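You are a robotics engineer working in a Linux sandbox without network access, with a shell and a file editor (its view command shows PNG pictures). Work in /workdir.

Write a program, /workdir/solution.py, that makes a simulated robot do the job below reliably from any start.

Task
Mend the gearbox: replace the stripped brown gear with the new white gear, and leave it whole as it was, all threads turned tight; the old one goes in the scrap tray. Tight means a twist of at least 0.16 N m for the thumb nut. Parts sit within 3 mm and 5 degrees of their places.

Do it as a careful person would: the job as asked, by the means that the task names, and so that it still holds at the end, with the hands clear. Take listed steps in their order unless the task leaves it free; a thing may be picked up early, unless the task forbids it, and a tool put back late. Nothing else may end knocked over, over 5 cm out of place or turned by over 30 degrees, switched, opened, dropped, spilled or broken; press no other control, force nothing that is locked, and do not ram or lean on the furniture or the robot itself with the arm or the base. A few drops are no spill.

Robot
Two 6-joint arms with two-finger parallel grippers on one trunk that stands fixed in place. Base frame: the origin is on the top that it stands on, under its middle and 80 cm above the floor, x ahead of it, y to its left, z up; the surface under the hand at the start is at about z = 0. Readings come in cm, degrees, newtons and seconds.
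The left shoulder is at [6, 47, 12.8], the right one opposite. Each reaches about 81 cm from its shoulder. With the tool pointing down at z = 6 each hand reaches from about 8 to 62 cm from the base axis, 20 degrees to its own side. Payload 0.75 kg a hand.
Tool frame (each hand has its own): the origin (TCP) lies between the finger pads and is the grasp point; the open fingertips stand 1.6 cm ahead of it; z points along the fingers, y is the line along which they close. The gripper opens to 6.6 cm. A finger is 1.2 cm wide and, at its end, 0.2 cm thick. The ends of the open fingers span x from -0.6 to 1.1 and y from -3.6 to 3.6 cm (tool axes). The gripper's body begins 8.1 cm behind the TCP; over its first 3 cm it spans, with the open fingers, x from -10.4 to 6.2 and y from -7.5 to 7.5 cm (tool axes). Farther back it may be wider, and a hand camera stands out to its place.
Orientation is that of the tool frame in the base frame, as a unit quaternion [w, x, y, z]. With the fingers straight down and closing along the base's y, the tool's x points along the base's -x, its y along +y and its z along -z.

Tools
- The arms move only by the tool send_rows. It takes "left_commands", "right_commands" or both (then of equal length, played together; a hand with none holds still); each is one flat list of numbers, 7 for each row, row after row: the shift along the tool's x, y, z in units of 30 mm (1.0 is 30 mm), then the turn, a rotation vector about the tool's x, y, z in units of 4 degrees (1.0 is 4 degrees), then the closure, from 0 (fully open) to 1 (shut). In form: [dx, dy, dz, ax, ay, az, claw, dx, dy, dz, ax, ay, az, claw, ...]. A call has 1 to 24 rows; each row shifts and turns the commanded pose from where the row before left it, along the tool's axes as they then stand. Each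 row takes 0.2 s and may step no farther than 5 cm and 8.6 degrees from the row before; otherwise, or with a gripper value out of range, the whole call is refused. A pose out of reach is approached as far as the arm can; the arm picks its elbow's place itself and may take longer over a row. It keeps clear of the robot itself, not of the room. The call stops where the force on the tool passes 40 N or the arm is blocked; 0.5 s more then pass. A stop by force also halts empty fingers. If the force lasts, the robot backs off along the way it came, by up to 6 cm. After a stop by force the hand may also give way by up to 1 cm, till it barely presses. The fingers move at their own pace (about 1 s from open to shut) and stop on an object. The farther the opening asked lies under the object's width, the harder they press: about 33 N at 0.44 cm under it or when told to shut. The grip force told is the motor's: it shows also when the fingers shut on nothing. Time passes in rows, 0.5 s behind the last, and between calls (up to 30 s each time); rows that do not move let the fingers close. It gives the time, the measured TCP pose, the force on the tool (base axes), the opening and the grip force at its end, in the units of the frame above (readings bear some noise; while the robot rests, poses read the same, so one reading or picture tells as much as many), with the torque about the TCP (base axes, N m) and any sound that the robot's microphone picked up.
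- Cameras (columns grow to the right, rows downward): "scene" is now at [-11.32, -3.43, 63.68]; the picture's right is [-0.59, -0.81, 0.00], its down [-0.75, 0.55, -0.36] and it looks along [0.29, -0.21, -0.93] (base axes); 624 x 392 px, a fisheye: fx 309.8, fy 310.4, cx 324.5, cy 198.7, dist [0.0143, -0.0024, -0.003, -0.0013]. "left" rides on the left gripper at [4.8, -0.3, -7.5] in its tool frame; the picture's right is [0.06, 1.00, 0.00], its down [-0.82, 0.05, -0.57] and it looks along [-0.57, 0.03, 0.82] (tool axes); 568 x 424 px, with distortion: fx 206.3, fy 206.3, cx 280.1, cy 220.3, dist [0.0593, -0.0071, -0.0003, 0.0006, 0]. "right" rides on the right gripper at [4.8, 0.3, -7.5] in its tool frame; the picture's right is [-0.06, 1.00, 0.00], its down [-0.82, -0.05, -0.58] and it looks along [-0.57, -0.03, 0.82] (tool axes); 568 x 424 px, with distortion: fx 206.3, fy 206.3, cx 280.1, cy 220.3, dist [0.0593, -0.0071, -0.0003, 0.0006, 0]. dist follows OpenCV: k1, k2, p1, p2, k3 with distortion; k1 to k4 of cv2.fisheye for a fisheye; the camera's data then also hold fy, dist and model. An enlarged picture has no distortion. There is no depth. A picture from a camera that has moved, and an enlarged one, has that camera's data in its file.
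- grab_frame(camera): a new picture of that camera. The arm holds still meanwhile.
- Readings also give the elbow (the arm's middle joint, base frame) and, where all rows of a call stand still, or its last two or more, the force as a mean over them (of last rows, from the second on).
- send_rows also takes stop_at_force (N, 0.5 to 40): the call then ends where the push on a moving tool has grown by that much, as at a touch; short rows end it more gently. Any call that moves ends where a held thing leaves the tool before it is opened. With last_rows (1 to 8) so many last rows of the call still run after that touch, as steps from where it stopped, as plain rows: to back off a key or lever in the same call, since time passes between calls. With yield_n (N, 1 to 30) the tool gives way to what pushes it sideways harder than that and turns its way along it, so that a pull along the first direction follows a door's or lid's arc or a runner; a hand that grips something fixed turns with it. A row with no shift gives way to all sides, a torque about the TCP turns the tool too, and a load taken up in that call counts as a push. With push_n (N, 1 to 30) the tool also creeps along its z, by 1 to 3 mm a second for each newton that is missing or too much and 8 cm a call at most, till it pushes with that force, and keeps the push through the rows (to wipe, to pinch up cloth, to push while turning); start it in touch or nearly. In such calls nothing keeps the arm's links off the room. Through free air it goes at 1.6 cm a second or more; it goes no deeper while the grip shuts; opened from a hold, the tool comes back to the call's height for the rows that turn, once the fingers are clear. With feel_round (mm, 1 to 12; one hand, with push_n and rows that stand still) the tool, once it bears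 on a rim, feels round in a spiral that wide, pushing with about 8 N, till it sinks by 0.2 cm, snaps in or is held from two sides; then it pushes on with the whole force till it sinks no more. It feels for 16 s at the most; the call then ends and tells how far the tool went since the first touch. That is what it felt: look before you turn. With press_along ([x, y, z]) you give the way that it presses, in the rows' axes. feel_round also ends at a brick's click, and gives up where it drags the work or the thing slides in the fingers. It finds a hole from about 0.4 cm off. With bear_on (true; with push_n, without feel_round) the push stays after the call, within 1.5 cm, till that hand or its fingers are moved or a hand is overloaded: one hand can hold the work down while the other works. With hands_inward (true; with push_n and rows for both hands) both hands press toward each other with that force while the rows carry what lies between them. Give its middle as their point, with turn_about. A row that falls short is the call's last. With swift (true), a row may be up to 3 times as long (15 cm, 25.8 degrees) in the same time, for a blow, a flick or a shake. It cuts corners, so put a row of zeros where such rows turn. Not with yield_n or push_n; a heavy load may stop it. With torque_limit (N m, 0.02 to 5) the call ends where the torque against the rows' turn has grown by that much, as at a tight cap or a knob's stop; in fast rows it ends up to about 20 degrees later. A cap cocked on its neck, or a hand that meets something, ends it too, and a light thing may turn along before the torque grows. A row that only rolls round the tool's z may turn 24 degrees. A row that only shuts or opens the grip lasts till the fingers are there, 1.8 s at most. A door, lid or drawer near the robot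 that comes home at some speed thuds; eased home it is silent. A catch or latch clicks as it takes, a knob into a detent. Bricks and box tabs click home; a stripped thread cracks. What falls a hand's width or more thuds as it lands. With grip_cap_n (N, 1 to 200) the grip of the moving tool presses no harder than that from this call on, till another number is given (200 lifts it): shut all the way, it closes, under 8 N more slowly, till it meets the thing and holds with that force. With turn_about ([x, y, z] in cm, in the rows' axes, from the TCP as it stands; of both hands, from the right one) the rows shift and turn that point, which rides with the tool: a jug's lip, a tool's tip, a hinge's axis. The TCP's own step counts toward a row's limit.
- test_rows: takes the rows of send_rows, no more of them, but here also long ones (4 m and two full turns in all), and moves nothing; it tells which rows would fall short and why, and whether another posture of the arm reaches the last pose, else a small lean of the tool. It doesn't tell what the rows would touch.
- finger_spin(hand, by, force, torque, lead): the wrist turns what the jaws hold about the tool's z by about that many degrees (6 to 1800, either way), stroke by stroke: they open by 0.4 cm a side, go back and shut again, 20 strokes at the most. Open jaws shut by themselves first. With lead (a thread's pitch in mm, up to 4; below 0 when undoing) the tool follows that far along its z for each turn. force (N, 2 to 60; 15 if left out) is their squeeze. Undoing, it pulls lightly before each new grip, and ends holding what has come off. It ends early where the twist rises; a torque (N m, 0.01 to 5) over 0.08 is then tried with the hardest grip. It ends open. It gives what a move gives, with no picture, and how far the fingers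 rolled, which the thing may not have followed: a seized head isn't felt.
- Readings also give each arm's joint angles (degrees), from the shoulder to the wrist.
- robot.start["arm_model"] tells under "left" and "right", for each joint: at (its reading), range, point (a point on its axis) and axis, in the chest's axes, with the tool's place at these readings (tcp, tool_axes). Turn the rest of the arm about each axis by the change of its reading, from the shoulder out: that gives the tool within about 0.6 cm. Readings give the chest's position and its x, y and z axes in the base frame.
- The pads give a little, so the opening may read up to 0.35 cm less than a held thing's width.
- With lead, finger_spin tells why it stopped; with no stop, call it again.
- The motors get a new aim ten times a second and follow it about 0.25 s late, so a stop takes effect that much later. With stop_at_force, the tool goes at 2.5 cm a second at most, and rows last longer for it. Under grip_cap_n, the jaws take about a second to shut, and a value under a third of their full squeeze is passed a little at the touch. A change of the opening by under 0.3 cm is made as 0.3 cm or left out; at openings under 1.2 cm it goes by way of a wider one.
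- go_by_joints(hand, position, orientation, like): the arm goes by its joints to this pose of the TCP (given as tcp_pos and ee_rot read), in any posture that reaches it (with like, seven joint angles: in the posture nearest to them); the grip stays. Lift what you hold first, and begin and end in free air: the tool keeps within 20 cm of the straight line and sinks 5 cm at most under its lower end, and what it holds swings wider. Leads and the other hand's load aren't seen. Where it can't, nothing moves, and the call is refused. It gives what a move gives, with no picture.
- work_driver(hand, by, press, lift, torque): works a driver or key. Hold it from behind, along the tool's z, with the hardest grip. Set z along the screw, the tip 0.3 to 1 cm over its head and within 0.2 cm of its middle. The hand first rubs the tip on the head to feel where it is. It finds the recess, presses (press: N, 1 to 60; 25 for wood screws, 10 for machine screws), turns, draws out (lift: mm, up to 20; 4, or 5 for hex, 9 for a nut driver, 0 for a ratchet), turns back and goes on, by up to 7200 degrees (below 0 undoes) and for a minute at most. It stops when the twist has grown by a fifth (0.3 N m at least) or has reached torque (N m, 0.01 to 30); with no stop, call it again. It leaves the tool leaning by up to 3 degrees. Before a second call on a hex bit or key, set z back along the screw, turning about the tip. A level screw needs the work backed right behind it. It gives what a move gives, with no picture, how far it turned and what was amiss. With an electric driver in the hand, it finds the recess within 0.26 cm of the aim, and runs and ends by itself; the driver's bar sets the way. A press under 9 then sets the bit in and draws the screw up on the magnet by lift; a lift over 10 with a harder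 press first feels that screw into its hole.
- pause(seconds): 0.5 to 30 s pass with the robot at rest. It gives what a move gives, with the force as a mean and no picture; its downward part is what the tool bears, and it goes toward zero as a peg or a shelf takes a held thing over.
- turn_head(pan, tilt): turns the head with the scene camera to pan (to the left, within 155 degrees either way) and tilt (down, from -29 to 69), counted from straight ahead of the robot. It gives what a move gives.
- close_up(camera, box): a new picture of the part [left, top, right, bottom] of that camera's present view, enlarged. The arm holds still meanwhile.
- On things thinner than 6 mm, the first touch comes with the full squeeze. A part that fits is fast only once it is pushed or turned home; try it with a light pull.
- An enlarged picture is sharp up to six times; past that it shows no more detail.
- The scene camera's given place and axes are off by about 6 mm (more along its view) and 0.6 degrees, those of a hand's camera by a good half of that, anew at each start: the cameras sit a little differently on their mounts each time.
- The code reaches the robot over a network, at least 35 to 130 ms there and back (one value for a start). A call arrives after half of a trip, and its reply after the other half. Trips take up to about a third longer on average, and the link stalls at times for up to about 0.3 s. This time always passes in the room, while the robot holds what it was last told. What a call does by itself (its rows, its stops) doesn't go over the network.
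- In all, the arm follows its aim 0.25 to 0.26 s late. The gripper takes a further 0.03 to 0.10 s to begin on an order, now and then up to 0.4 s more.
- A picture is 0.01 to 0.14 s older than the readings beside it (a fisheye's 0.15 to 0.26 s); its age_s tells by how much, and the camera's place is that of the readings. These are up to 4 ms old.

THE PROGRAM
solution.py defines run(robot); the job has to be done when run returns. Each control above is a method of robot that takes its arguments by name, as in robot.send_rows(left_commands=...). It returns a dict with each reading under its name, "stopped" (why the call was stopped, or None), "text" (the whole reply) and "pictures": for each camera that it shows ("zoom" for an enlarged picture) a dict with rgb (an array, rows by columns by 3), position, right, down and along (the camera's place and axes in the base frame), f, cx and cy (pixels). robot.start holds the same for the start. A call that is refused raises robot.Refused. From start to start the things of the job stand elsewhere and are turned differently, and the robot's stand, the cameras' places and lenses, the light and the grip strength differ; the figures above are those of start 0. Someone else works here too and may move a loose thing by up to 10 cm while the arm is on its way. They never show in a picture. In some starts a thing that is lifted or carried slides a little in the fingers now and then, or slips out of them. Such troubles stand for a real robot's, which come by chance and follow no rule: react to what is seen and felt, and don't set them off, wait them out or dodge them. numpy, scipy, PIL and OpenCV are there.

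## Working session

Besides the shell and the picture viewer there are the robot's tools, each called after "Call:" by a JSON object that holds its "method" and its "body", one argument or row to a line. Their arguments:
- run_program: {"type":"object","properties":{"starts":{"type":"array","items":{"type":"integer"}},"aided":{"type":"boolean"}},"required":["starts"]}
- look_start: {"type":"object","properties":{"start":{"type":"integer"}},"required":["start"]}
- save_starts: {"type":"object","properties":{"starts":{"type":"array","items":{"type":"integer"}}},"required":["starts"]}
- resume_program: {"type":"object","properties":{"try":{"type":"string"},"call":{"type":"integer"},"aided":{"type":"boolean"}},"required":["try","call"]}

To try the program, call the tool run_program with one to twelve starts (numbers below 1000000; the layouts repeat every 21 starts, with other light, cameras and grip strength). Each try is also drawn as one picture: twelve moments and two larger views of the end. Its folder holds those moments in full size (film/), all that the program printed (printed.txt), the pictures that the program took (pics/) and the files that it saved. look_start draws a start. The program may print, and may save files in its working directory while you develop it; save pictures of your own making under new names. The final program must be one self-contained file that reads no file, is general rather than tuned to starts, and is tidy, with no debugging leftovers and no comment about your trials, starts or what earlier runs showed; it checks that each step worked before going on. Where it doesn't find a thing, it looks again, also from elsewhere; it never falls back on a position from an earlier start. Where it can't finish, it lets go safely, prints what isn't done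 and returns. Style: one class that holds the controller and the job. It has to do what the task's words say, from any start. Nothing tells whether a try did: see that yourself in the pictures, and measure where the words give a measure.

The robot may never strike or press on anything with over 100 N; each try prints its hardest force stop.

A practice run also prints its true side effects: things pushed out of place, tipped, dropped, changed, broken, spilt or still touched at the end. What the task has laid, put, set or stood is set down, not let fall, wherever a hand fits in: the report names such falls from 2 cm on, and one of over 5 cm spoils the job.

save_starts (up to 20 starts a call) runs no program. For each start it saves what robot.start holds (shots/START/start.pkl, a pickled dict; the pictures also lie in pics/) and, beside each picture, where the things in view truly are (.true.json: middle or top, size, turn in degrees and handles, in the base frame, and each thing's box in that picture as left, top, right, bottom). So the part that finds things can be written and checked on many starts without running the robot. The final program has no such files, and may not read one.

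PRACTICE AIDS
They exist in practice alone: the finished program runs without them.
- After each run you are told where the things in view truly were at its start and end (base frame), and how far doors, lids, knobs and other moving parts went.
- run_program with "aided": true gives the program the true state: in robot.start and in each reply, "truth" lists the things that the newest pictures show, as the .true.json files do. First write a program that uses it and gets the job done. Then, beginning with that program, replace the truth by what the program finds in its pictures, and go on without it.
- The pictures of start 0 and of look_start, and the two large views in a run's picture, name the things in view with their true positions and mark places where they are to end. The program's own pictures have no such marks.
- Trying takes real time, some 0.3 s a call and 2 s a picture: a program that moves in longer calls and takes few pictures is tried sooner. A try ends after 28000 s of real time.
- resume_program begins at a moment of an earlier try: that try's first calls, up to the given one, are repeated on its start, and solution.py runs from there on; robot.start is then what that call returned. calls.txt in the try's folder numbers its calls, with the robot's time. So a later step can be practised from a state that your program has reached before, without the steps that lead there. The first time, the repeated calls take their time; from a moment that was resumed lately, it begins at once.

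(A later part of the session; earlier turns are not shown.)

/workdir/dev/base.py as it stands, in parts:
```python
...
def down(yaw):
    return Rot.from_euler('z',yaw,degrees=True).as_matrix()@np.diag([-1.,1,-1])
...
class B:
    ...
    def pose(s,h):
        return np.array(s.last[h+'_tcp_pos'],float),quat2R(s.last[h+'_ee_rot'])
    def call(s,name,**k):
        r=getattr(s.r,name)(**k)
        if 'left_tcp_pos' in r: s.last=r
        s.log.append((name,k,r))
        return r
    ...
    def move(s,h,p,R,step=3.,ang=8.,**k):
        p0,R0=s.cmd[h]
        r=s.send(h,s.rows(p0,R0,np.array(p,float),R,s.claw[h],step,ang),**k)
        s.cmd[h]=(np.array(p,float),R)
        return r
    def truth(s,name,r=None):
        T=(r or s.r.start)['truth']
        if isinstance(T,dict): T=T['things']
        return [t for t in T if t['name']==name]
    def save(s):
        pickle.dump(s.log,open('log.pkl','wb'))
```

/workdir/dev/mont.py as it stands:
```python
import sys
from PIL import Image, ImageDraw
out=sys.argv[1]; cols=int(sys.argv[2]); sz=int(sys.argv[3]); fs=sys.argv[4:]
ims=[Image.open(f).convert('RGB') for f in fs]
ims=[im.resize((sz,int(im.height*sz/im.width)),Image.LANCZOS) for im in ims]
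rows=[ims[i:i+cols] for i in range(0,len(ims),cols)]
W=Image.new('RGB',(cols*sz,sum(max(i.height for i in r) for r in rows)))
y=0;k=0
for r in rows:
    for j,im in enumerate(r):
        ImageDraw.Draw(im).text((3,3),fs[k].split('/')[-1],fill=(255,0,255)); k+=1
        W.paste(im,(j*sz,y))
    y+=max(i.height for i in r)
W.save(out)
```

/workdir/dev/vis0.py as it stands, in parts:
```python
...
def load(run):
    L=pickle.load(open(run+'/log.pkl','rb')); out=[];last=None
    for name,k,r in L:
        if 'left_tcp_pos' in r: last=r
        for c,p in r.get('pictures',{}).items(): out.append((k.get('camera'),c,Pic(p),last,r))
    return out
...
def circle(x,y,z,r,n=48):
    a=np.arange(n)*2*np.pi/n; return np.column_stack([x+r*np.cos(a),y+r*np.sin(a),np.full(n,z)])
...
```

```bash
cd /workdir; cat > dev/kin.py <<'E'
def T(R=None,p=(0,0,0)):
    M=np.eye(4)
    if R is not None: M[:3,:3]=R
    M[:3,3]=p; return M
class Kin:
    def __init__(s,m,chest):
        k=[0,1,3,4,5,6]
        s.q0=np.radians(m['at'])[k]; s.ax=np.array(m['axis'])[k]; s.ax/=np.linalg.norm(s.ax,axis=1,keepdims=True); s.pt=np.array(m['point'])[k]+chest
        s.M=T(Rot.from_matrix(np.array(m['tool_axes']).T).as_matrix(),np.array(m['tcp'])+chest)
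    def fk(s,q,jac=False):
        A=np.eye(4); ax=[];pt=[]
        for a,p,d in zip(s.ax,s.pt,q-s.q0):
            ax.append(A[:3,:3]@a); pt.append(A[:3,:3]@p+A[:3,3])
            R=Rot.from_rotvec(a*d).as_matrix(); A=A@T(R,p-R@p)
        A=A@s.M
        if jac: return A,np.vstack([np.cross(ax,A[:3,3]-np.array(pt)).T,np.array(ax).T])
        return A
    def ik(s,M,q):
        q=np.array(q,float)
        for i in range(20):
            A,J=s.fk(q,True); e=np.r_[M[:3,3]-A[:3,3],Rot.from_matrix(M[:3,:3]@A[:3,:3].T).as_rotvec()]
            q+=np.linalg.solve(J,e)
            if abs(e).max()<1e-6: break
        return q
E
cat > dev/e3.py <<'E'
def run(robot):
    b=B(robot); out={}
    for h,sg in(('left',1),('right',-1)):
        K=Kin(robot.start['arm_model'][h],np.array(robot.start['chest position']))
        p,R=b.cmd[h]; b.move(h,[p[0],p[1],max(p[2],28)],R)
        for P in ([20,sg*22,14],[20,sg*-1,14]):
            if h=='left' and P[1]<5: continue
            b.move(h,P,down(0))
            q=lambda:K.ik(T(b.pose(h)[1],b.pose(h)[0]),np.radians(b.last[h+'_joint angles'])[[0,1,3,4,5,6]])
            c0=K.ik(T(b.cmd[h][1],b.cmd[h][0]),q()); rec=[]
            sgn=np.array([1,-1,1,1,1,1])
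            for a in list(np.arange(.3,1.6,.3))+list(np.arange(1.3,-1.6,-.2))+list(np.arange(-1.3,1,.2))+[-2,2,-2,2,0]:
                c=c0+np.radians(a)*sgn; M=K.fk(c); b.move(h,M[:3,3],M[:3,:3])
                rec.append(np.r_[np.degrees(c-c0),np.degrees(q()-c0),K.fk(q(),True)[1].T@np.r_[np.array(b.last[h+'_force'])/100,b.last[h+'_wrist_torque']]])
            out[h,P[1]]=np.array(rec)
        b.move(h,[25,sg*35,25],down(0))
    pickle.dump(out,open('hyst.pkl','wb'))
E
cat dev/base.py dev/kin.py dev/e3.py > solution.py
```

```text
(no output)
```

Call:
{"method": "run_program", "body": {
  "starts": [1,8,13,18]
}}

```text
start 1: the program ran to its end; ended at 105 s after 118 calls; force stops 0; side effects: none; picture: runs/005_start1/film.png
truly, at the start (base frame, cm): gearbox base middle [18.0, -4.0, 3.4], turned -110.0 degrees; brass pinion middle [19.8, 1.1, 3.5], turned -110.0 degrees; white gear middle [3.7, -12.4, 1.2], turned -106.0 degrees; black output wheel middle [16.7, -7.6, 3.5], turned -110.0 degrees; bearing bar middle [18.0, -4.0, 5.3], turned -110.0 degrees; thumb nut middle [20.9, 4.3, 6.4], turned -110.0 degrees; thumb nut middle [15.0, -12.3, 6.4], turned -110.0 degrees; stripped brown gear middle [18.5, -2.5, 3.5], turned -102.0 degrees; scrap tray top [14.0, -30.2, 0.4], turned 80.0 degrees; bench scale tare button middle [33.9, -35.5, 1.9], slid to -0.0 (shut 0.0, open 0.2); dowel pin middle [41.6, 19.1, 2.9], turned -90.0 degrees; dowel pin middle [36.4, 19.1, 2.9], turned -90.0 degrees; spray bottle trigger middle [38.7, -69.1, 22.5], turned to -0.0 degrees (shut 0.0, open 20.0); steel parts dish middle [39.0, -49.0, 2.1], turned -90.0 degrees; pin stand middle [39.0, 16.5, 0.9], turned -90.0 degrees; bench scale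 middle [42.5, -30.0, 0.9], turned -90.0 degrees
truly, at the end (base frame, cm): gearbox base middle [18.0, -4.0, 3.4], turned -110.0 degrees; brass pinion middle [19.8, 1.1, 3.5], turned -110.0 degrees; white gear middle [3.7, -12.4, 1.2], turned -106.0 degrees; black output wheel middle [16.7, -7.6, 3.5], turned -110.0 degrees; bearing bar middle [18.0, -4.0, 5.3], turned -110.0 degrees; thumb nut middle [20.9, 4.3, 6.4], turned -110.0 degrees; thumb nut middle [15.0, -12.3, 6.4], turned -110.0 degrees; stripped brown gear middle [18.5, -2.5, 3.5], turned -102.0 degrees; scrap tray top [14.0, -30.2, 0.4], turned 80.0 degrees; bench scale tare button middle [33.9, -35.5, 1.9], slid to -0.0 (shut 0.0, open 0.2); scrap tray middle [14.0, -30.2, 1.3], turned 80.0 degrees; bench scale middle [42.5, -30.0, 0.9], turned -90.0 degrees; dowel pin middle [36.4, 19.1, 2.9], turned -90.0 degrees; steel parts dish middle [39.0, -49.0, 2.1], turned -90.0 degrees; dowel pin middle [41.6, 19.1, 2.9], turned -90.0 degrees; dowel pin middle [36.4, 13.9, 2.9], turned -90.0 degrees
truly, parts that move: bench scale tare button slides from 0 (shut) to 2 (open) mm: -0 at the start, -0 to -0 on the way, -0 at the end; spray bottle trigger turns from 0 (shut) to 20 (open) degrees: -0 at the start, -0 to -0 on the way, -0 at the end

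start 8: the program ran to its end; ended at 105 s after 118 calls; force stops 0; side effects: none; picture: runs/005_start8/film.png
truly, at the start (base frame, cm): gearbox base middle [18.5, -22.7, 3.4], turned -54.0 degrees; brass pinion middle [15.3, -18.2, 3.5], turned -54.0 degrees; white gear middle [10.2, 12.4, 1.2], turned 62.0 degrees; black output wheel middle [20.7, -25.7, 3.5], turned -54.0 degrees; bearing bar middle [18.5, -22.6, 5.3], turned -54.0 degrees; thumb nut middle [13.3, -15.5, 6.4], turned -54.0 degrees; thumb nut middle [23.6, -29.8, 6.4], turned -54.0 degrees; stripped brown gear middle [17.5, -21.3, 3.5], turned -46.0 degrees; scrap tray top [0.0, -21.0, 0.4], turned -90.0 degrees; dowel pin middle [41.6, 39.1, 2.9], turned -90.0 degrees; dowel pin middle [36.4, 39.1, 2.9], turned -90.0 degrees; spray bottle trigger middle [38.7, -49.1, 22.5], turned to -0.0 degrees (shut 0.0, open 20.0); dowel pin middle [41.6, 33.9, 2.9], turned -90.0 degrees; dowel pin middle [36.4, 33.9, 2.9], turned -90.0 degrees; pin stand middle [39.0, 36.5, 0.9], turned -90.0 degrees; spray bottle middle [40.0, -52.5, 13.5], turned -70.0 degrees
truly, at the end (base frame, cm): gearbox base middle [18.5, -22.7, 3.4], turned -54.0 degrees; brass pinion middle [15.3, -18.2, 3.5], turned -54.0 degrees; white gear middle [10.2, 12.4, 1.2], turned 62.0 degrees; black output wheel middle [20.7, -25.7, 3.5], turned -54.0 degrees; bearing bar middle [18.5, -22.6, 5.3], turned -54.0 degrees; thumb nut middle [13.3, -15.5, 6.4], turned -54.0 degrees; thumb nut middle [23.6, -29.8, 6.4], turned -54.0 degrees; stripped brown gear middle [17.5, -21.3, 3.5], turned -46.0 degrees; scrap tray top [0.0, -21.0, 0.4], turned -90.0 degrees; dowel pin middle [36.4, 33.9, 2.9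], turned -90.0 degrees; dowel pin middle [36.4, 39.1, 2.9], turned -90.0 degrees; dowel pin middle [41.6, 33.9, 2.9], turned -90.0 degrees; dowel pin middle [41.6, 39.1, 2.9], turned -90.0 degrees; pin stand middle [39.0, 36.5, 0.9], turned -90.0 degrees; steel parts dish middle [39.0, -29.0, 2.1], turned -90.0 degrees; spray bottle middle [40.0, -52.5, 13.5], turned -70.0 degrees
truly, parts that move: spray bottle trigger turns from 0 (shut) to 20 (open) degrees: -0 at the start, -0 to -0 on the way, -0 at the end; bench scale tare button slides from 0 (shut) to 2 (open) mm: -0 at the start, -0 to -0 on the way, -0 at the end

start 13: the program ran to its end; ended at 109 s after 118 calls; force stops 0; side effects: none; picture: runs/005_start13/film.png
truly, at the start (base frame, cm): gearbox base middle [21.4, -17.2, 3.4], turned -101.0 degrees; brass pinion middle [22.4, -11.9, 3.5], turned -101.0 degrees; white gear middle [15.9, 0.4, 1.2], turned -164.0 degrees; black output wheel middle [20.6, -20.9, 3.5], turned -101.0 degrees; bearing bar middle [21.4, -17.2, 5.3], turned -101.0 degrees; thumb nut middle [23.1, -8.6, 6.4], turned -101.0 degrees; thumb nut middle [19.7, -25.8, 6.4], turned -101.0 degrees; stripped brown gear middle [21.7, -15.6, 3.5], turned -94.0 degrees; scrap tray top [5.9, -25.1, 0.4], turned -3.0 degrees; spray bottle trigger middle [38.7, -59.1, 22.5], turned to -0.0 degrees (shut 0.0, open 20.0); dowel pin middle [41.6, 29.1, 2.9], turned -90.0 degrees; dowel pin middle [36.4, 29.1, 2.9], turned -90.0 degrees; pin stand middle [39.0, 26.5, 0.9], turned -90.0 degrees; dowel pin middle [41.6, 23.9, 2.9], turned -90.0 degrees; dowel pin middle [36.4, 23.9, 2.9], turned -90.0 degrees; spray bottle middle [40.0, -62.5, 13.5],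 turned -70.0 degrees
truly, at the end (base frame, cm): gearbox base middle [21.4, -17.2, 3.4], turned -101.0 degrees; brass pinion middle [22.4, -11.9, 3.5], turned -101.0 degrees; white gear middle [15.9, 0.4, 1.2], turned -164.0 degrees; black output wheel middle [20.6, -20.9, 3.5], turned -101.0 degrees; bearing bar middle [21.4, -17.2, 5.3], turned -101.0 degrees; thumb nut middle [23.1, -8.6, 6.4], turned -101.0 degrees; thumb nut middle [19.7, -25.8, 6.4], turned -101.0 degrees; stripped brown gear middle [21.7, -15.6, 3.5], turned -94.0 degrees; scrap tray top [5.9, -25.1, 0.4], turned -3.0 degrees; dowel pin middle [36.4, 29.1, 2.9], turned -90.0 degrees; bench scale tare button middle [33.9, -25.5, 1.9], slid to -0.0 (shut 0.0, open 0.2); dowel pin middle [36.4, 23.9, 2.9], turned -90.0 degrees; steel parts dish middle [39.0, -39.0, 2.1], turned -90.0 degrees; spray bottle trigger middle [38.7, -59.1, 22.5], turned to -0.0 degrees (shut 0.0, open 20.0); dowel pin middle [41.6, 29.1, 2.9], turned -90.0 degrees; pin stand middle [39.0, 26.5, 0.9], turned -90.0 degrees
truly, parts that move: spray bottle trigger turns from 0 (shut) to 20 (open) degrees: -0 at the start, -0 to -0 on the way, -0 at the end; bench scale tare button slides from 0 (shut) to 2 (open) mm: -0 at the start, -0 to -0 on the way, -0 at the end

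start 18: the program ran to its end; ended at 111 s after 118 calls; force stops 0; side effects: none; picture: runs/005_start18/film.png
truly, at the start (base frame, cm): gearbox base middle [22.8, -16.6, 3.4], turned -95.0 degrees; brass pinion middle [23.2, -11.1, 3.5], turned -95.0 degrees; white gear middle [6.0, 19.7, 1.2], turned -130.0 degrees; black output wheel middle [22.5, -20.4, 3.5], turned -95.0 degrees; bearing bar middle [22.8, -16.6, 5.3], turned -95.0 degrees; thumb nut middle [23.5, -7.8, 6.4], turned -95.0 degrees; thumb nut middle [22.1, -25.3, 6.4], turned -95.0 degrees; stripped brown gear middle [22.9, -15.0, 3.5], turned -87.0 degrees; scrap tray top [0.0, -21.0, 0.4], turned -90.0 degrees; spray bottle trigger middle [38.7, -49.1, 22.5], turned to -0.0 degrees (shut 0.0, open 20.0); dowel pin middle [41.6, 39.1, 2.9], turned -90.0 degrees; dowel pin middle [36.4, 39.1, 2.9], turned -90.0 degrees; dowel pin middle [41.6, 33.9, 2.9], turned -90.0 degrees; dowel pin middle [36.4, 33.9, 2.9], turned -90.0 degrees; pin stand middle [39.0, 36.5, 0.9], turned -90.0 degrees; spray bottle middle [40.0, -52.5, 13.5], turned -70.0 degrees
truly, at the end (base frame, cm): gearbox base middle [22.8, -16.6, 3.4], turned -95.0 degrees; brass pinion middle [23.2, -11.1, 3.5], turned -95.0 degrees; white gear middle [6.0, 19.7, 1.2], turned -130.0 degrees; black output wheel middle [22.5, -20.4, 3.5], turned -95.0 degrees; bearing bar middle [22.8, -16.6, 5.3], turned -95.0 degrees; thumb nut middle [23.5, -7.8, 6.4], turned -95.0 degrees; thumb nut middle [22.1, -25.3, 6.4], turned -95.0 degrees; stripped brown gear middle [22.9, -15.0, 3.5], turned -87.0 degrees; scrap tray top [0.0, -21.0, 0.4], turned -90.0 degrees; dowel pin middle [36.4, 33.9, 2.9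], turned -90.0 degrees; dowel pin middle [36.4, 39.1, 2.9], turned -90.0 degrees; dowel pin middle [41.6, 33.9, 2.9], turned -90.0 degrees; pin stand middle [39.0, 36.5, 0.9], turned -90.0 degrees; dowel pin middle [41.6, 39.1, 2.9], turned -90.0 degrees; spray bottle middle [40.0, -52.5, 13.5], turned -70.0 degrees; steel parts dish middle [39.0, -29.0, 2.1], turned -90.0 degrees
truly, parts that move: spray bottle trigger turns from 0 (shut) to 20 (open) degrees: -0 at the start, -0 to -0 on the way, -0 at the end; bench scale tare button slides from 0 (shut) to 2 (open) mm: -0 at the start, -0 to -0 on the way, -0 at the end
```

```bash
cd /workdir; python3 -c "import matplotlib; print(matplotlib.__version__)"; ls runs
```

```text
003_start0
004_start0
005_start1
005_start13
005_start18
005_start8Traceback (most recent call last):
  File "<string>", line 1, in <module>
    import matplotlib; print(matplotlib.__version__)
    ^^^^^^^^^^^^^^^^^
ModuleNotFoundError: No module named 'matplotlib'
```

```bash
cd /workdir; cat > dev/t4.py <<'E'
import pickle,numpy as np,glob,cv2
np.set_printoptions(precision=2,suppress=True,linewidth=200)
im=np.full((4*200,6*220,3),255,np.uint8)
for k,d in enumerate(sorted(glob.glob('runs/005*'))):
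    o=pickle.load(open(d+'/hyst.pkl','rb'))
    for n,(key,r) in enumerate(o.items()):
        c,q,t=r[:,:6],r[:,6:12],r[:,12:]; l=c-q; sg=np.array([1,-1,1,1,1,1])
        dn=l[14:20].mean(0)*sg; up=l[28:32].mean(0)*sg
        big=(l[[33,35]].mean(0)-l[[32,34]].mean(0))*sg/2
        kp=[np.polyfit(l[:,j],t[:,j],1)[0] for j in range(6)]
        print(d[-7:],key,'d',(up-dn)/2,'b',(up+dn)/2*sg,'big',big,'kp',np.array(kp))
        for j in range(6):
            P=np.column_stack([110+220*j+c[:,j]*50,100+200*k-q[:,j]*50]).astype(np.int32)
            cv2.polylines(im,[P[:32]],False,[(255,0,0),(0,160,0),(0,0,255)][n],1,cv2.LINE_AA)
            for p in P: cv2.circle(im,tuple(int(x) for x in p),1,[(255,0,0),(0,160,0),(0,0,255)][n],-1)
cv2.imwrite('pics/a.png',im)
E
python3 dev/t4.py
```

```text
_start1 ('left', 22) d [0.17 0.32 0.34 0.16 0.19 0.15] b [-0.15 -0.16 -0.4   1.01  0.14 -0.45] big [0.29 0.41 0.52 0.2  0.12 0.46] kp [-0.09  0.53 -2.5  -0.58 -2.72 -0.13]
_start1 ('right', -22) d [0.29 0.39 0.46 0.18 0.25 0.3 ] b [-0.07 -0.33 -0.14  0.54  0.07 -0.15] big [0.46 0.46 0.63 0.05 0.15 0.63] kp [-0.32  0.58 -2.35 -0.76 -2.09 -0.1 ]
_start1 ('right', 1) d [0.32 0.68 0.32 0.15 0.2  0.3 ] b [ 0.02 -1.06  0.15  0.66 -0.31  0.02] big [0.05 0.81 0.69 0.26 0.12 0.14] kp [-0.4   0.7  -2.96 -0.51 -2.8  -0.15]
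start13 ('left', 22) d [0.25 0.48 0.43 0.15 0.16 0.26] b [-0.33 -0.17 -0.49  1.13  0.13 -0.67] big [0.33 0.32 0.55 0.25 0.01 0.4 ] kp [-0.45  0.33 -2.34 -0.46 -1.78 -0.13]
start13 ('right', -22) d [0.29 0.41 0.44 0.19 0.17 0.17] b [-0.01 -0.46 -0.05  0.72 -0.2  -0.22] big [0.29 0.38 0.45 0.28 0.28 0.19] kp [-0.3   0.41 -2.45 -0.57 -2.32 -0.12]
start13 ('right', 1) d [0.38 0.69 0.31 0.13 0.15 0.21] b [ 0.01 -1.22  0.09  0.72 -0.27 -0.01] big [0.16 0.8  0.48 0.15 0.19 0.41] kp [-0.16  0.47 -2.82 -0.45 -3.63 -0.15]
start18 ('left', 22) d [0.3  0.4  0.43 0.16 0.12 0.22] b [-0.18 -0.32 -0.42  1.06  0.21 -0.59] big [0.3  0.31 0.43 0.19 0.29 0.33] kp [-0.26  0.47 -2.36 -0.53 -1.56 -0.15]
start18 ('right', -22) d [ 0.17  0.28  0.26  0.27  0.25 -0.07] b [-0.26 -0.24 -0.23  0.82 -0.02 -0.52] big [0.43 0.41 0.5  0.17 0.21 0.44] kp [-0.37  0.41 -2.77 -0.62 -1.23 -0.03]
start18 ('right', 1) d [0.32 0.68 0.22 0.21 0.09 0.05] b [-0.06 -1.08 -0.06  0.89 -0.27 -0.03] big [-0.    0.82  0.54  0.14  0.08  0.21] kp [-0.34  0.32 -2.51 -0.28 -2.7  -0.14]
_start8 ('left', 22) d [0.3  0.33 0.44 0.2  0.14 0.26] b [-0.28 -0.21 -0.47  1.05  0.14 -0.57] big [ 0.01  0.33  0.61  0.39  0.08 -0.03] kp [-0.07  0.42 -2.29 -0.37 -2.04 -0.09]
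_start8 ('right', -22) d [0.4  0.34 0.34 0.15 0.22 0.29] b [ 0.01 -0.25 -0.1   0.5  -0.13 -0.23] big [0.27 0.39 0.56 0.31 0.17 0.27] kp [-0.36  0.65 -2.78 -0.69 -1.74 -0.14]
_start8 ('right', 1) d [0.38 0.79 0.5  0.19 0.05 0.33] b [-0.11 -1.27  0.52  0.77 -0.48 -0.03] big [0.19 0.49 0.24 0.19 0.44 0.42] kp [-0.44  0.38 -2.15 -0.42 -2.13 -0.15]
```

View /workdir/pics/a.png

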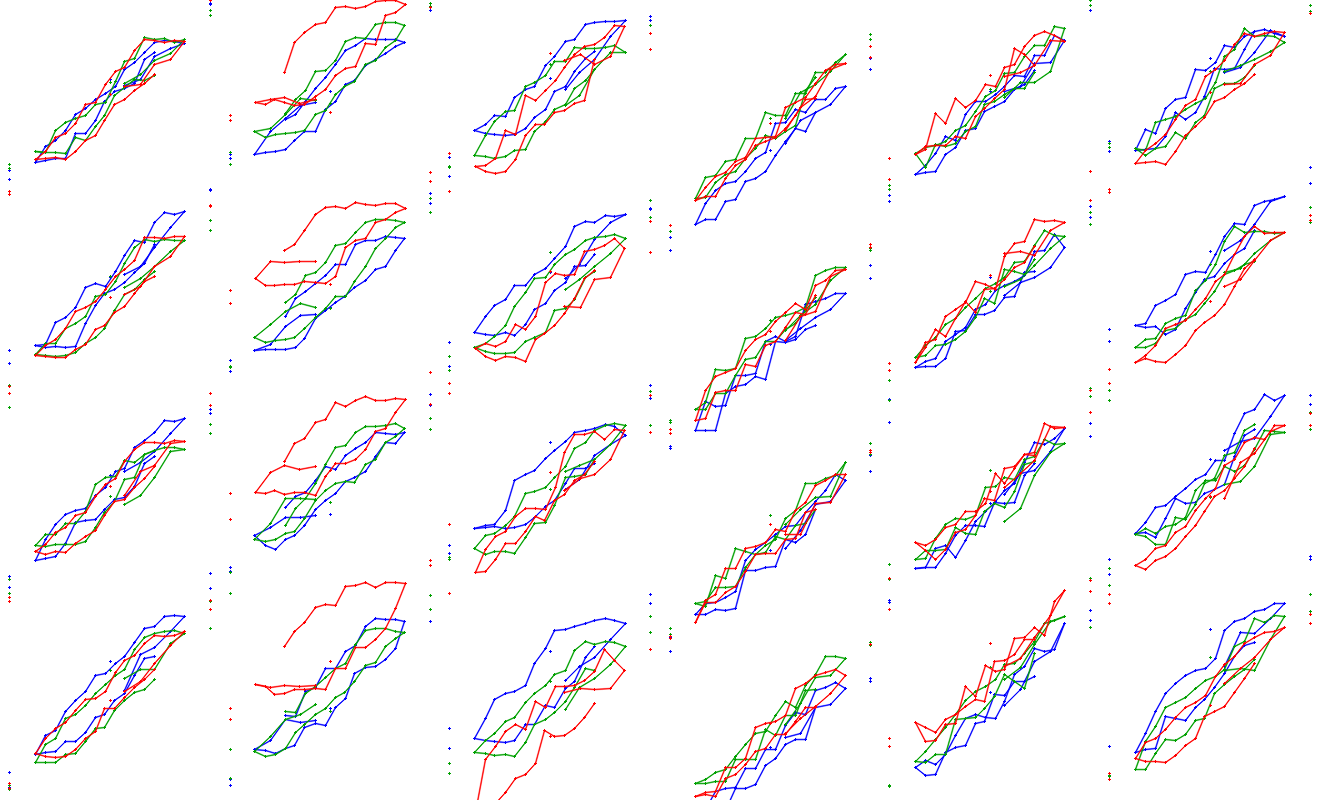

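```bash
cd /workdir; cat > dev/e4.py <<'E'
def run(robot):
    b=B(robot)
    g=b.truth('gearbox base')[0]; c=np.array(g['centre']); h='left' if c[1]>0 else 'right'; sg=1 if h=='left' else -1
    o='left' if h=='right' else 'right'
    for k in (o,h):
        p,R=b.cmd[k]; b.move(k,[min(p[0],28),p[1],max(p[2],30)],R)
        s=1 if k=='left' else -1
        b.move(k,[25,s*35,30],down(0)); b.move(k,[20,s*36,11],down(0))
        b.call('close_up',camera=k,box=[180,130,390,260])
        b.move(k,[25,s*35,25],down(0))
    waist=np.degrees(np.arctan2(c[1]-sg*47,c[0]-6))
    for roll in (0,-70,-140,-70,0,70,140,70,0):
        b.move(h,[c[0]+1,c[1],15],down(waist+roll))
        b.call('grab_frame',camera=h)
    for d,z in [((10,0),12),((0,8),12),((0,-8),12),((0,0),22),((0,sg*15),8),((12,sg*12),8),((0,sg*15),20),((-12,sg*14),10)]:
        p=np.array([c[0]+d[0],c[1]+d[1],z]); w=np.degrees(np.arctan2(p[1]-sg*47,p[0]-6))
        if np.hypot(p[0]-6,p[1]-sg*47)<22 or np.hypot(p[0]-6,p[1]-sg*47)>56: continue
        yaw=np.degrees(np.arctan2(-d[1],-d[0])) if d!=(0,0) else w
        yaw=w+np.clip((yaw-w+180)%360-180,-150,150)
        q=b.cmd[h][0]; b.move(h,[q[0],q[1],16],b.cmd[h][1]); w0=np.degrees(np.arctan2(q[1]-sg*47,q[0]-6))
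        b.move(h,[p[0],p[1],16],down(w)); b.move(h,[p[0],p[1],16],down(yaw)); b.move(h,p,down(yaw))
        b.call('grab_frame',camera=h)
    b.save()
E
cat dev/base.py dev/e4.py > solution.py
```

```text
(no output)
```

Call:
{"method": "run_program", "body": {
  "starts": [25,26,33,36,39],
  "aided": true
}}

```text
start 25: the program ran to its end; ended at 85 s after 63 calls; force stops 0; side effects: none; picture: runs/006_start25/film.png
truly, at the start (base frame, cm): gearbox base middle [22.5, -15.2, 3.4], turned -100.0 degrees; brass pinion middle [23.4, -9.9, 3.5], turned -100.0 degrees; white gear middle [21.1, 17.3, 1.2], turned -65.0 degrees; black output wheel middle [21.8, -19.0, 3.5], turned -100.0 degrees; bearing bar middle [22.5, -15.2, 5.3], turned -100.0 degrees; thumb nut middle [24.0, -6.6, 6.4], turned -100.0 degrees; thumb nut middle [20.9, -23.9, 6.4], turned -100.0 degrees; stripped brown gear middle [22.7, -13.6, 3.5], turned -93.0 degrees; scrap tray top [0.0, -21.0, 0.4], turned -90.0 degrees; spray bottle trigger middle [38.7, -49.1, 22.5], turned to -0.0 degrees (shut 0.0, open 20.0); dowel pin middle [41.6, 39.1, 2.9], turned -90.0 degrees; dowel pin middle [36.4, 39.1, 2.9], turned -90.0 degrees; dowel pin middle [41.6, 33.9, 2.9], turned -90.0 degrees; dowel pin middle [36.4, 33.9, 2.9], turned -90.0 degrees; pin stand middle [39.0, 36.5, 0.9], turned -90.0 degrees; steel parts dish middle [39.0, -29.0, 2.1], turned -90.0 degrees
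truly, at the end (base frame, cm): gearbox base middle [22.5, -15.2, 3.4], turned -100.0 degrees; brass pinion middle [23.4, -9.9, 3.5], turned -100.0 degrees; white gear middle [21.1, 17.3, 1.2], turned -65.0 degrees; black output wheel middle [21.8, -19.0, 3.5], turned -100.0 degrees; bearing bar middle [22.5, -15.2, 5.3], turned -100.0 degrees; thumb nut middle [24.0, -6.6, 6.4], turned -100.0 degrees; thumb nut middle [20.9, -23.9, 6.4], turned -100.0 degrees; stripped brown gear middle [22.7, -13.6, 3.5], turned -93.0 degrees; scrap tray top [0.0, -21.0, 0.4], turned -90.0 degrees; steel parts dish middle [39.0, -29.0, 2.1], turned -90.0 degrees; dowel pin middle [36.4, 33.9, 2.9], turned -90.0 degrees; spray bottle trigger middle [38.7, -49.1, 22.5], turned to -0.0 degrees (shut 0.0, open 20.0); bench scale tare button middle [33.9, -15.5, 1.9], slid to -0.0 (shut 0.0, open 0.2); dowel pin middle [36.4, 39.1, 2.9], turned -90.0 degrees; dowel pin middle [41.6, 33.9, 2.9], turned -90.0 degrees; pin stand middle [39.0, 36.5, 0.9], turned -90.0 degrees
truly, parts that move: spray bottle trigger turns from 0 (shut) to 20 (open) degrees: -0 at the start, -0 to -0 on the way, -0 at the end; bench scale tare button slides from 0 (shut) to 2 (open) mm: -0 at the start, -0 to -0 on the way, -0 at the end

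start 26: the program ran to its end; ended at 93 s after 68 calls; force stops 0; side effects: none; picture: runs/006_start26/film.png
truly, at the start (base frame, cm): gearbox base middle [21.3, 9.7, 3.4], turned -85.0 degrees; brass pinion middle [20.8, 15.1, 3.5], turned -85.0 degrees; white gear middle [1.0, 17.7, 1.2], turned -66.0 degrees; black output wheel middle [21.6, 5.9, 3.5], turned -85.0 degrees; bearing bar middle [21.3, 9.7, 5.3], turned -85.0 degrees; thumb nut middle [20.5, 18.4, 6.4], turned -85.0 degrees; thumb nut middle [22.1, 0.9, 6.4], turned -85.0 degrees; stripped brown gear middle [21.1, 11.3, 3.5], turned -77.0 degrees; scrap tray top [0.0, -21.0, 0.4], turned -90.0 degrees; usb stick middle [34.5, 9.5, 0.4], turned -87.0 degrees; bench scale tare button middle [33.9, -15.5, 1.9], slid to -0.0 (shut 0.0, open 0.2); usb stick middle [40.0, 10.0, 0.4], turned -96.0 degrees; bench scale middle [42.5, -10.0, 0.9], turned -90.0 degrees; usb stick middle [45.5, 10.0, 0.4], turned -82.0 degrees; usb stick middle [34.0, 20.0, 0.4], turned -94.0 degrees; usb stick middle [39.5, 19.5, 0.4], turned -85.0 degrees
truly, at the end (base frame, cm): gearbox base middle [21.3, 9.7, 3.4], turned -85.0 degrees; brass pinion middle [20.8, 15.1, 3.5], turned -85.0 degrees; white gear middle [1.0, 17.7, 1.2], turned -66.0 degrees; black output wheel middle [21.6, 5.9, 3.5], turned -85.0 degrees; bearing bar middle [21.3, 9.7, 5.3], turned -85.0 degrees; thumb nut middle [20.5, 18.4, 6.4], turned -85.0 degrees; thumb nut middle [22.1, 0.9, 6.4], turned -85.0 degrees; stripped brown gear middle [21.1, 11.3, 3.5], turned -77.0 degrees; scrap tray top [0.0, -21.0, 0.4], turned -90.0 degrees; steel parts dish middle [39.0, -29.0, 2.1], turned -90.0 degrees; sponge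 middle [26.0, -52.0, 1.6]; spray bottle middle [40.0, -52.5, 13.5], turned -70.0 degrees; bench scale tare button middle [33.9, -15.5, 1.9], slid to -0.0 (shut 0.0, open 0.2); usb stick middle [34.0, 20.0, 0.4], turned -94.0 degrees; usb stick middle [34.5, 9.5, 0.4], turned -87.0 degrees; dowel pin middle [36.4, 33.9, 2.9], turned -90.0 degrees
truly, parts that move: bench scale tare button slides from 0 (shut) to 2 (open) mm: -0 at the start, -0 to -0 on the way, -0 at the end; spray bottle trigger turns from 0 (shut) to 20 (open) degrees: -0 at the start, -0 to -0 on the way, -0 at the end

start 33: the program ran to its end; ended at 72 s after 53 calls; force stops 0; side effects: spray tipped; spray was pushed out of place; spray is still touched; picture: runs/006_start33/film.png
truly, at the start (base frame, cm): gearbox base middle [22.6, 21.2, 3.4], turned -98.0 degrees; brass pinion middle [23.3, 26.6, 3.5], turned -98.0 degrees; white gear middle [23.3, 1.9, 1.2], turned 152.0 degrees; black output wheel middle [22.1, 17.4, 3.5], turned -98.0 degrees; bearing bar middle [22.6, 21.2, 5.3], turned -98.0 degrees; thumb nut middle [23.8, 29.9, 6.4], turned -98.0 degrees; thumb nut middle [21.4, 12.5, 6.4], turned -98.0 degrees; stripped brown gear middle [22.8, 22.8, 3.5], turned -90.0 degrees; scrap tray top [15.1, -14.2, 0.4], turned 128.0 degrees; spray bottle trigger middle [38.7, -44.1, 22.5], turned to -0.0 degrees (shut 0.0, open 20.0); spray bottle middle [40.0, -47.5, 13.5], turned -70.0 degrees; index table disc middle [61.5, -38.0, 7.3], turned to 0.0 degrees (shut 0.0, open 360.0); dowel pin middle [36.4, 38.9, 2.9], turned -90.0 degrees; dowel pin middle [36.4, 44.1, 2.9], turned -90.0 degrees; dowel pin middle [41.6, 38.9, 2.9], turned -90.0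 degrees; dowel pin middle [41.6, 44.1, 2.9], turned -90.0 degrees
truly, at the end (base frame, cm): gearbox base middle [22.6, 21.2, 3.4], turned -98.0 degrees; brass pinion middle [23.3, 26.6, 3.5], turned -98.0 degrees; white gear middle [23.3, 1.9, 1.2], turned 152.0 degrees; black output wheel middle [22.1, 17.4, 3.5], turned -98.0 degrees; bearing bar middle [22.6, 21.2, 5.3], turned -98.0 degrees; thumb nut middle [23.8, 29.9, 6.4], turned -98.0 degrees; thumb nut middle [21.4, 12.5, 6.4], turned -98.0 degrees; stripped brown gear middle [22.8, 22.8, 3.5], turned -90.0 degrees; scrap tray top [15.1, -14.2, 0.4], turned 128.0 degrees; dowel pin middle [36.4, 38.9, 2.9], turned -90.0 degrees; usb stick middle [34.0, 25.0, 0.4], turned -94.0 degrees; pin stand middle [39.0, 41.5, 0.9], turned -90.0 degrees; dowel pin middle [36.4, 44.1, 2.9], turned -90.0 degrees; usb stick middle [39.5, 24.5, 0.4], turned -85.0 degrees; usb stick middle [45.0, 25.0, 0.4], turned -102.0 degrees; usb stick middle [34.5, 14.5, 0.4], turned -87.0 degrees
truly, parts that move: spray bottle trigger turns from 0 (shut) to 20 (open) degrees: -0 at the start, -0 to -0 on the way, -0 at the end; index table disc turns from 0 (shut) to 360 (open) degrees: 0 at the start, 0 to 0 on the way, 0 at the end

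start 36: the program ran to its end; ended at 87 s after 68 calls; force stops 0; side effects: none; picture: runs/006_start36/film.png
truly, at the start (base frame, cm): gearbox base middle [18.8, -10.1, 3.4], turned -113.0 degrees; brass pinion middle [20.9, -5.1, 3.5], turned -113.0 degrees; white gear middle [9.1, 7.5, 1.2], turned -54.0 degrees; black output wheel middle [17.3, -13.6, 3.5], turned -113.0 degrees; bearing bar middle [18.8, -10.1, 5.3], turned -113.0 degrees; thumb nut middle [22.3, -2.0, 6.4], turned -113.0 degrees; thumb nut middle [15.4, -18.2, 6.4], turned -113.0 degrees; stripped brown gear middle [19.5, -8.6, 3.5], turned -106.0 degrees; scrap tray top [0.0, -21.0, 0.4], turned -90.0 degrees; spray bottle trigger middle [38.7, -49.1, 22.5], turned to -0.0 degrees (shut 0.0, open 20.0); dowel pin middle [41.6, 39.1, 2.9], turned -90.0 degrees; dowel pin middle [36.4, 39.1, 2.9], turned -90.0 degrees; dowel pin middle [41.6, 33.9, 2.9], turned -90.0 degrees; dowel pin middle [36.4, 33.9, 2.9], turned -90.0 degrees; pin stand middle [39.0, 36.5, 0.9], turned -90.0 degrees; spray bottle middle [40.0, -52.5, 13.5], turned -70.0 degrees
truly, at the end (base frame, cm): gearbox base middle [18.8, -10.1, 3.4], turned -113.0 degrees; brass pinion middle [20.9, -5.1, 3.5], turned -113.0 degrees; white gear middle [9.1, 7.5, 1.2], turned -54.0 degrees; black output wheel middle [17.3, -13.6, 3.5], turned -113.0 degrees; bearing bar middle [18.8, -10.1, 5.3], turned -113.0 degrees; thumb nut middle [22.3, -2.0, 6.4], turned -113.0 degrees; thumb nut middle [15.4, -18.2, 6.4], turned -113.0 degrees; stripped brown gear middle [19.5, -8.6, 3.5], turned -106.0 degrees; scrap tray top [0.0, -21.0, 0.4], turned -90.0 degrees; scrap tray middle [0.0, -21.0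, 1.3], turned -90.0 degrees; dowel pin middle [36.4, 33.9, 2.9], turned -90.0 degrees; dowel pin middle [36.4, 39.1, 2.9], turned -90.0 degrees; dowel pin middle [41.6, 33.9, 2.9], turned -90.0 degrees; pin stand middle [39.0, 36.5, 0.9], turned -90.0 degrees; dowel pin middle [41.6, 39.1, 2.9], turned -90.0 degrees; usb stick middle [34.0, 20.0, 0.4], turned -94.0 degrees
truly, parts that move: spray bottle trigger turns from 0 (shut) to 20 (open) degrees: -0 at the start, -0 to -0 on the way, -0 at the end; bench scale tare button slides from 0 (shut) to 2 (open) mm: -0 at the start, -0 to -0 on the way, -0 at the end

start 39: the program ran to its end; ended at 85 s after 63 calls; force stops 0; side effects: none; picture: runs/006_start39/film.png
truly, at the start (base frame, cm): gearbox base middle [22.8, -16.6, 3.4], turned -95.0 degrees; brass pinion middle [23.3, -11.1, 3.5], turned -95.0 degrees; white gear middle [6.0, 19.7, 1.2], turned -130.0 degrees; black output wheel middle [22.5, -20.4, 3.5], turned -95.0 degrees; bearing bar middle [22.8, -16.6, 5.3], turned -95.0 degrees; thumb nut middle [23.5, -7.8, 6.4], turned -95.0 degrees; thumb nut middle [22.1, -25.3, 6.4], turned -95.0 degrees; stripped brown gear middle [22.9, -15.0, 3.5], turned -87.0 degrees; scrap tray top [0.0, -21.0, 0.4], turned -90.0 degrees; spray bottle trigger middle [38.7, -49.1, 22.5], turned to -0.0 degrees (shut 0.0, open 20.0); dowel pin middle [41.6, 39.1, 2.9], turned -90.0 degrees; dowel pin middle [36.4, 39.1, 2.9], turned -90.0 degrees; spray bottle middle [40.0, -52.5, 13.5], turned -70.0 degrees; dowel pin middle [41.6, 33.9, 2.9], turned -90.0 degrees; dowel pin middle [36.4, 33.9, 2.9], turned -90.0 degrees; pin stand middle [39.0, 36.5, 0.9], turned -90.0 degrees
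truly, at the end (base frame, cm): gearbox base middle [22.8, -16.6, 3.4], turned -95.0 degrees; brass pinion middle [23.3, -11.1, 3.5], turned -95.0 degrees; white gear middle [6.0, 19.7, 1.2], turned -130.0 degrees; black output wheel middle [22.5, -20.4, 3.5], turned -95.0 degrees; bearing bar middle [22.8, -16.6, 5.3], turned -95.0 degrees; thumb nut middle [23.5, -7.8, 6.4], turned -95.0 degrees; thumb nut middle [22.1, -25.3, 6.4], turned -95.0 degrees; stripped brown gear middle [22.9, -15.0, 3.5], turned -87.0 degrees; scrap tray top [0.0, -21.0, 0.4], turned -90.0 degrees; steel parts dish middle [39.0, -29.0, 2.1], turned -90.0 degrees; dowel pin middle [36.4, 33.9, 2.9], turned -90.0 degrees; dowel pin middle [36.4, 39.1, 2.9], turned -90.0 degrees; bench scale tare button middle [33.9, -15.5, 1.9], slid to -0.0 (shut 0.0, open 0.2); sponge middle [26.0, -52.0, 1.6]; dowel pin middle [41.6, 33.9, 2.9], turned -90.0 degrees; pin stand middle [39.0, 36.5, 0.9], turned -90.0 degrees
truly, parts that move: spray bottle trigger turns from 0 (shut) to 20 (open) degrees: -0 at the start, -0 to -0 on the way, -0 at the end; bench scale tare button slides from 0 (shut) to 2 (open) mm: -0 at the start, -0 to -0 on the way, -0 at the end
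```

```bash
cd /workdir; python3 dev/mont.py pics/a.png 3 500 $(ls runs/006*/pics/*zoom.png | head -6)
```

```text
(no output)
```

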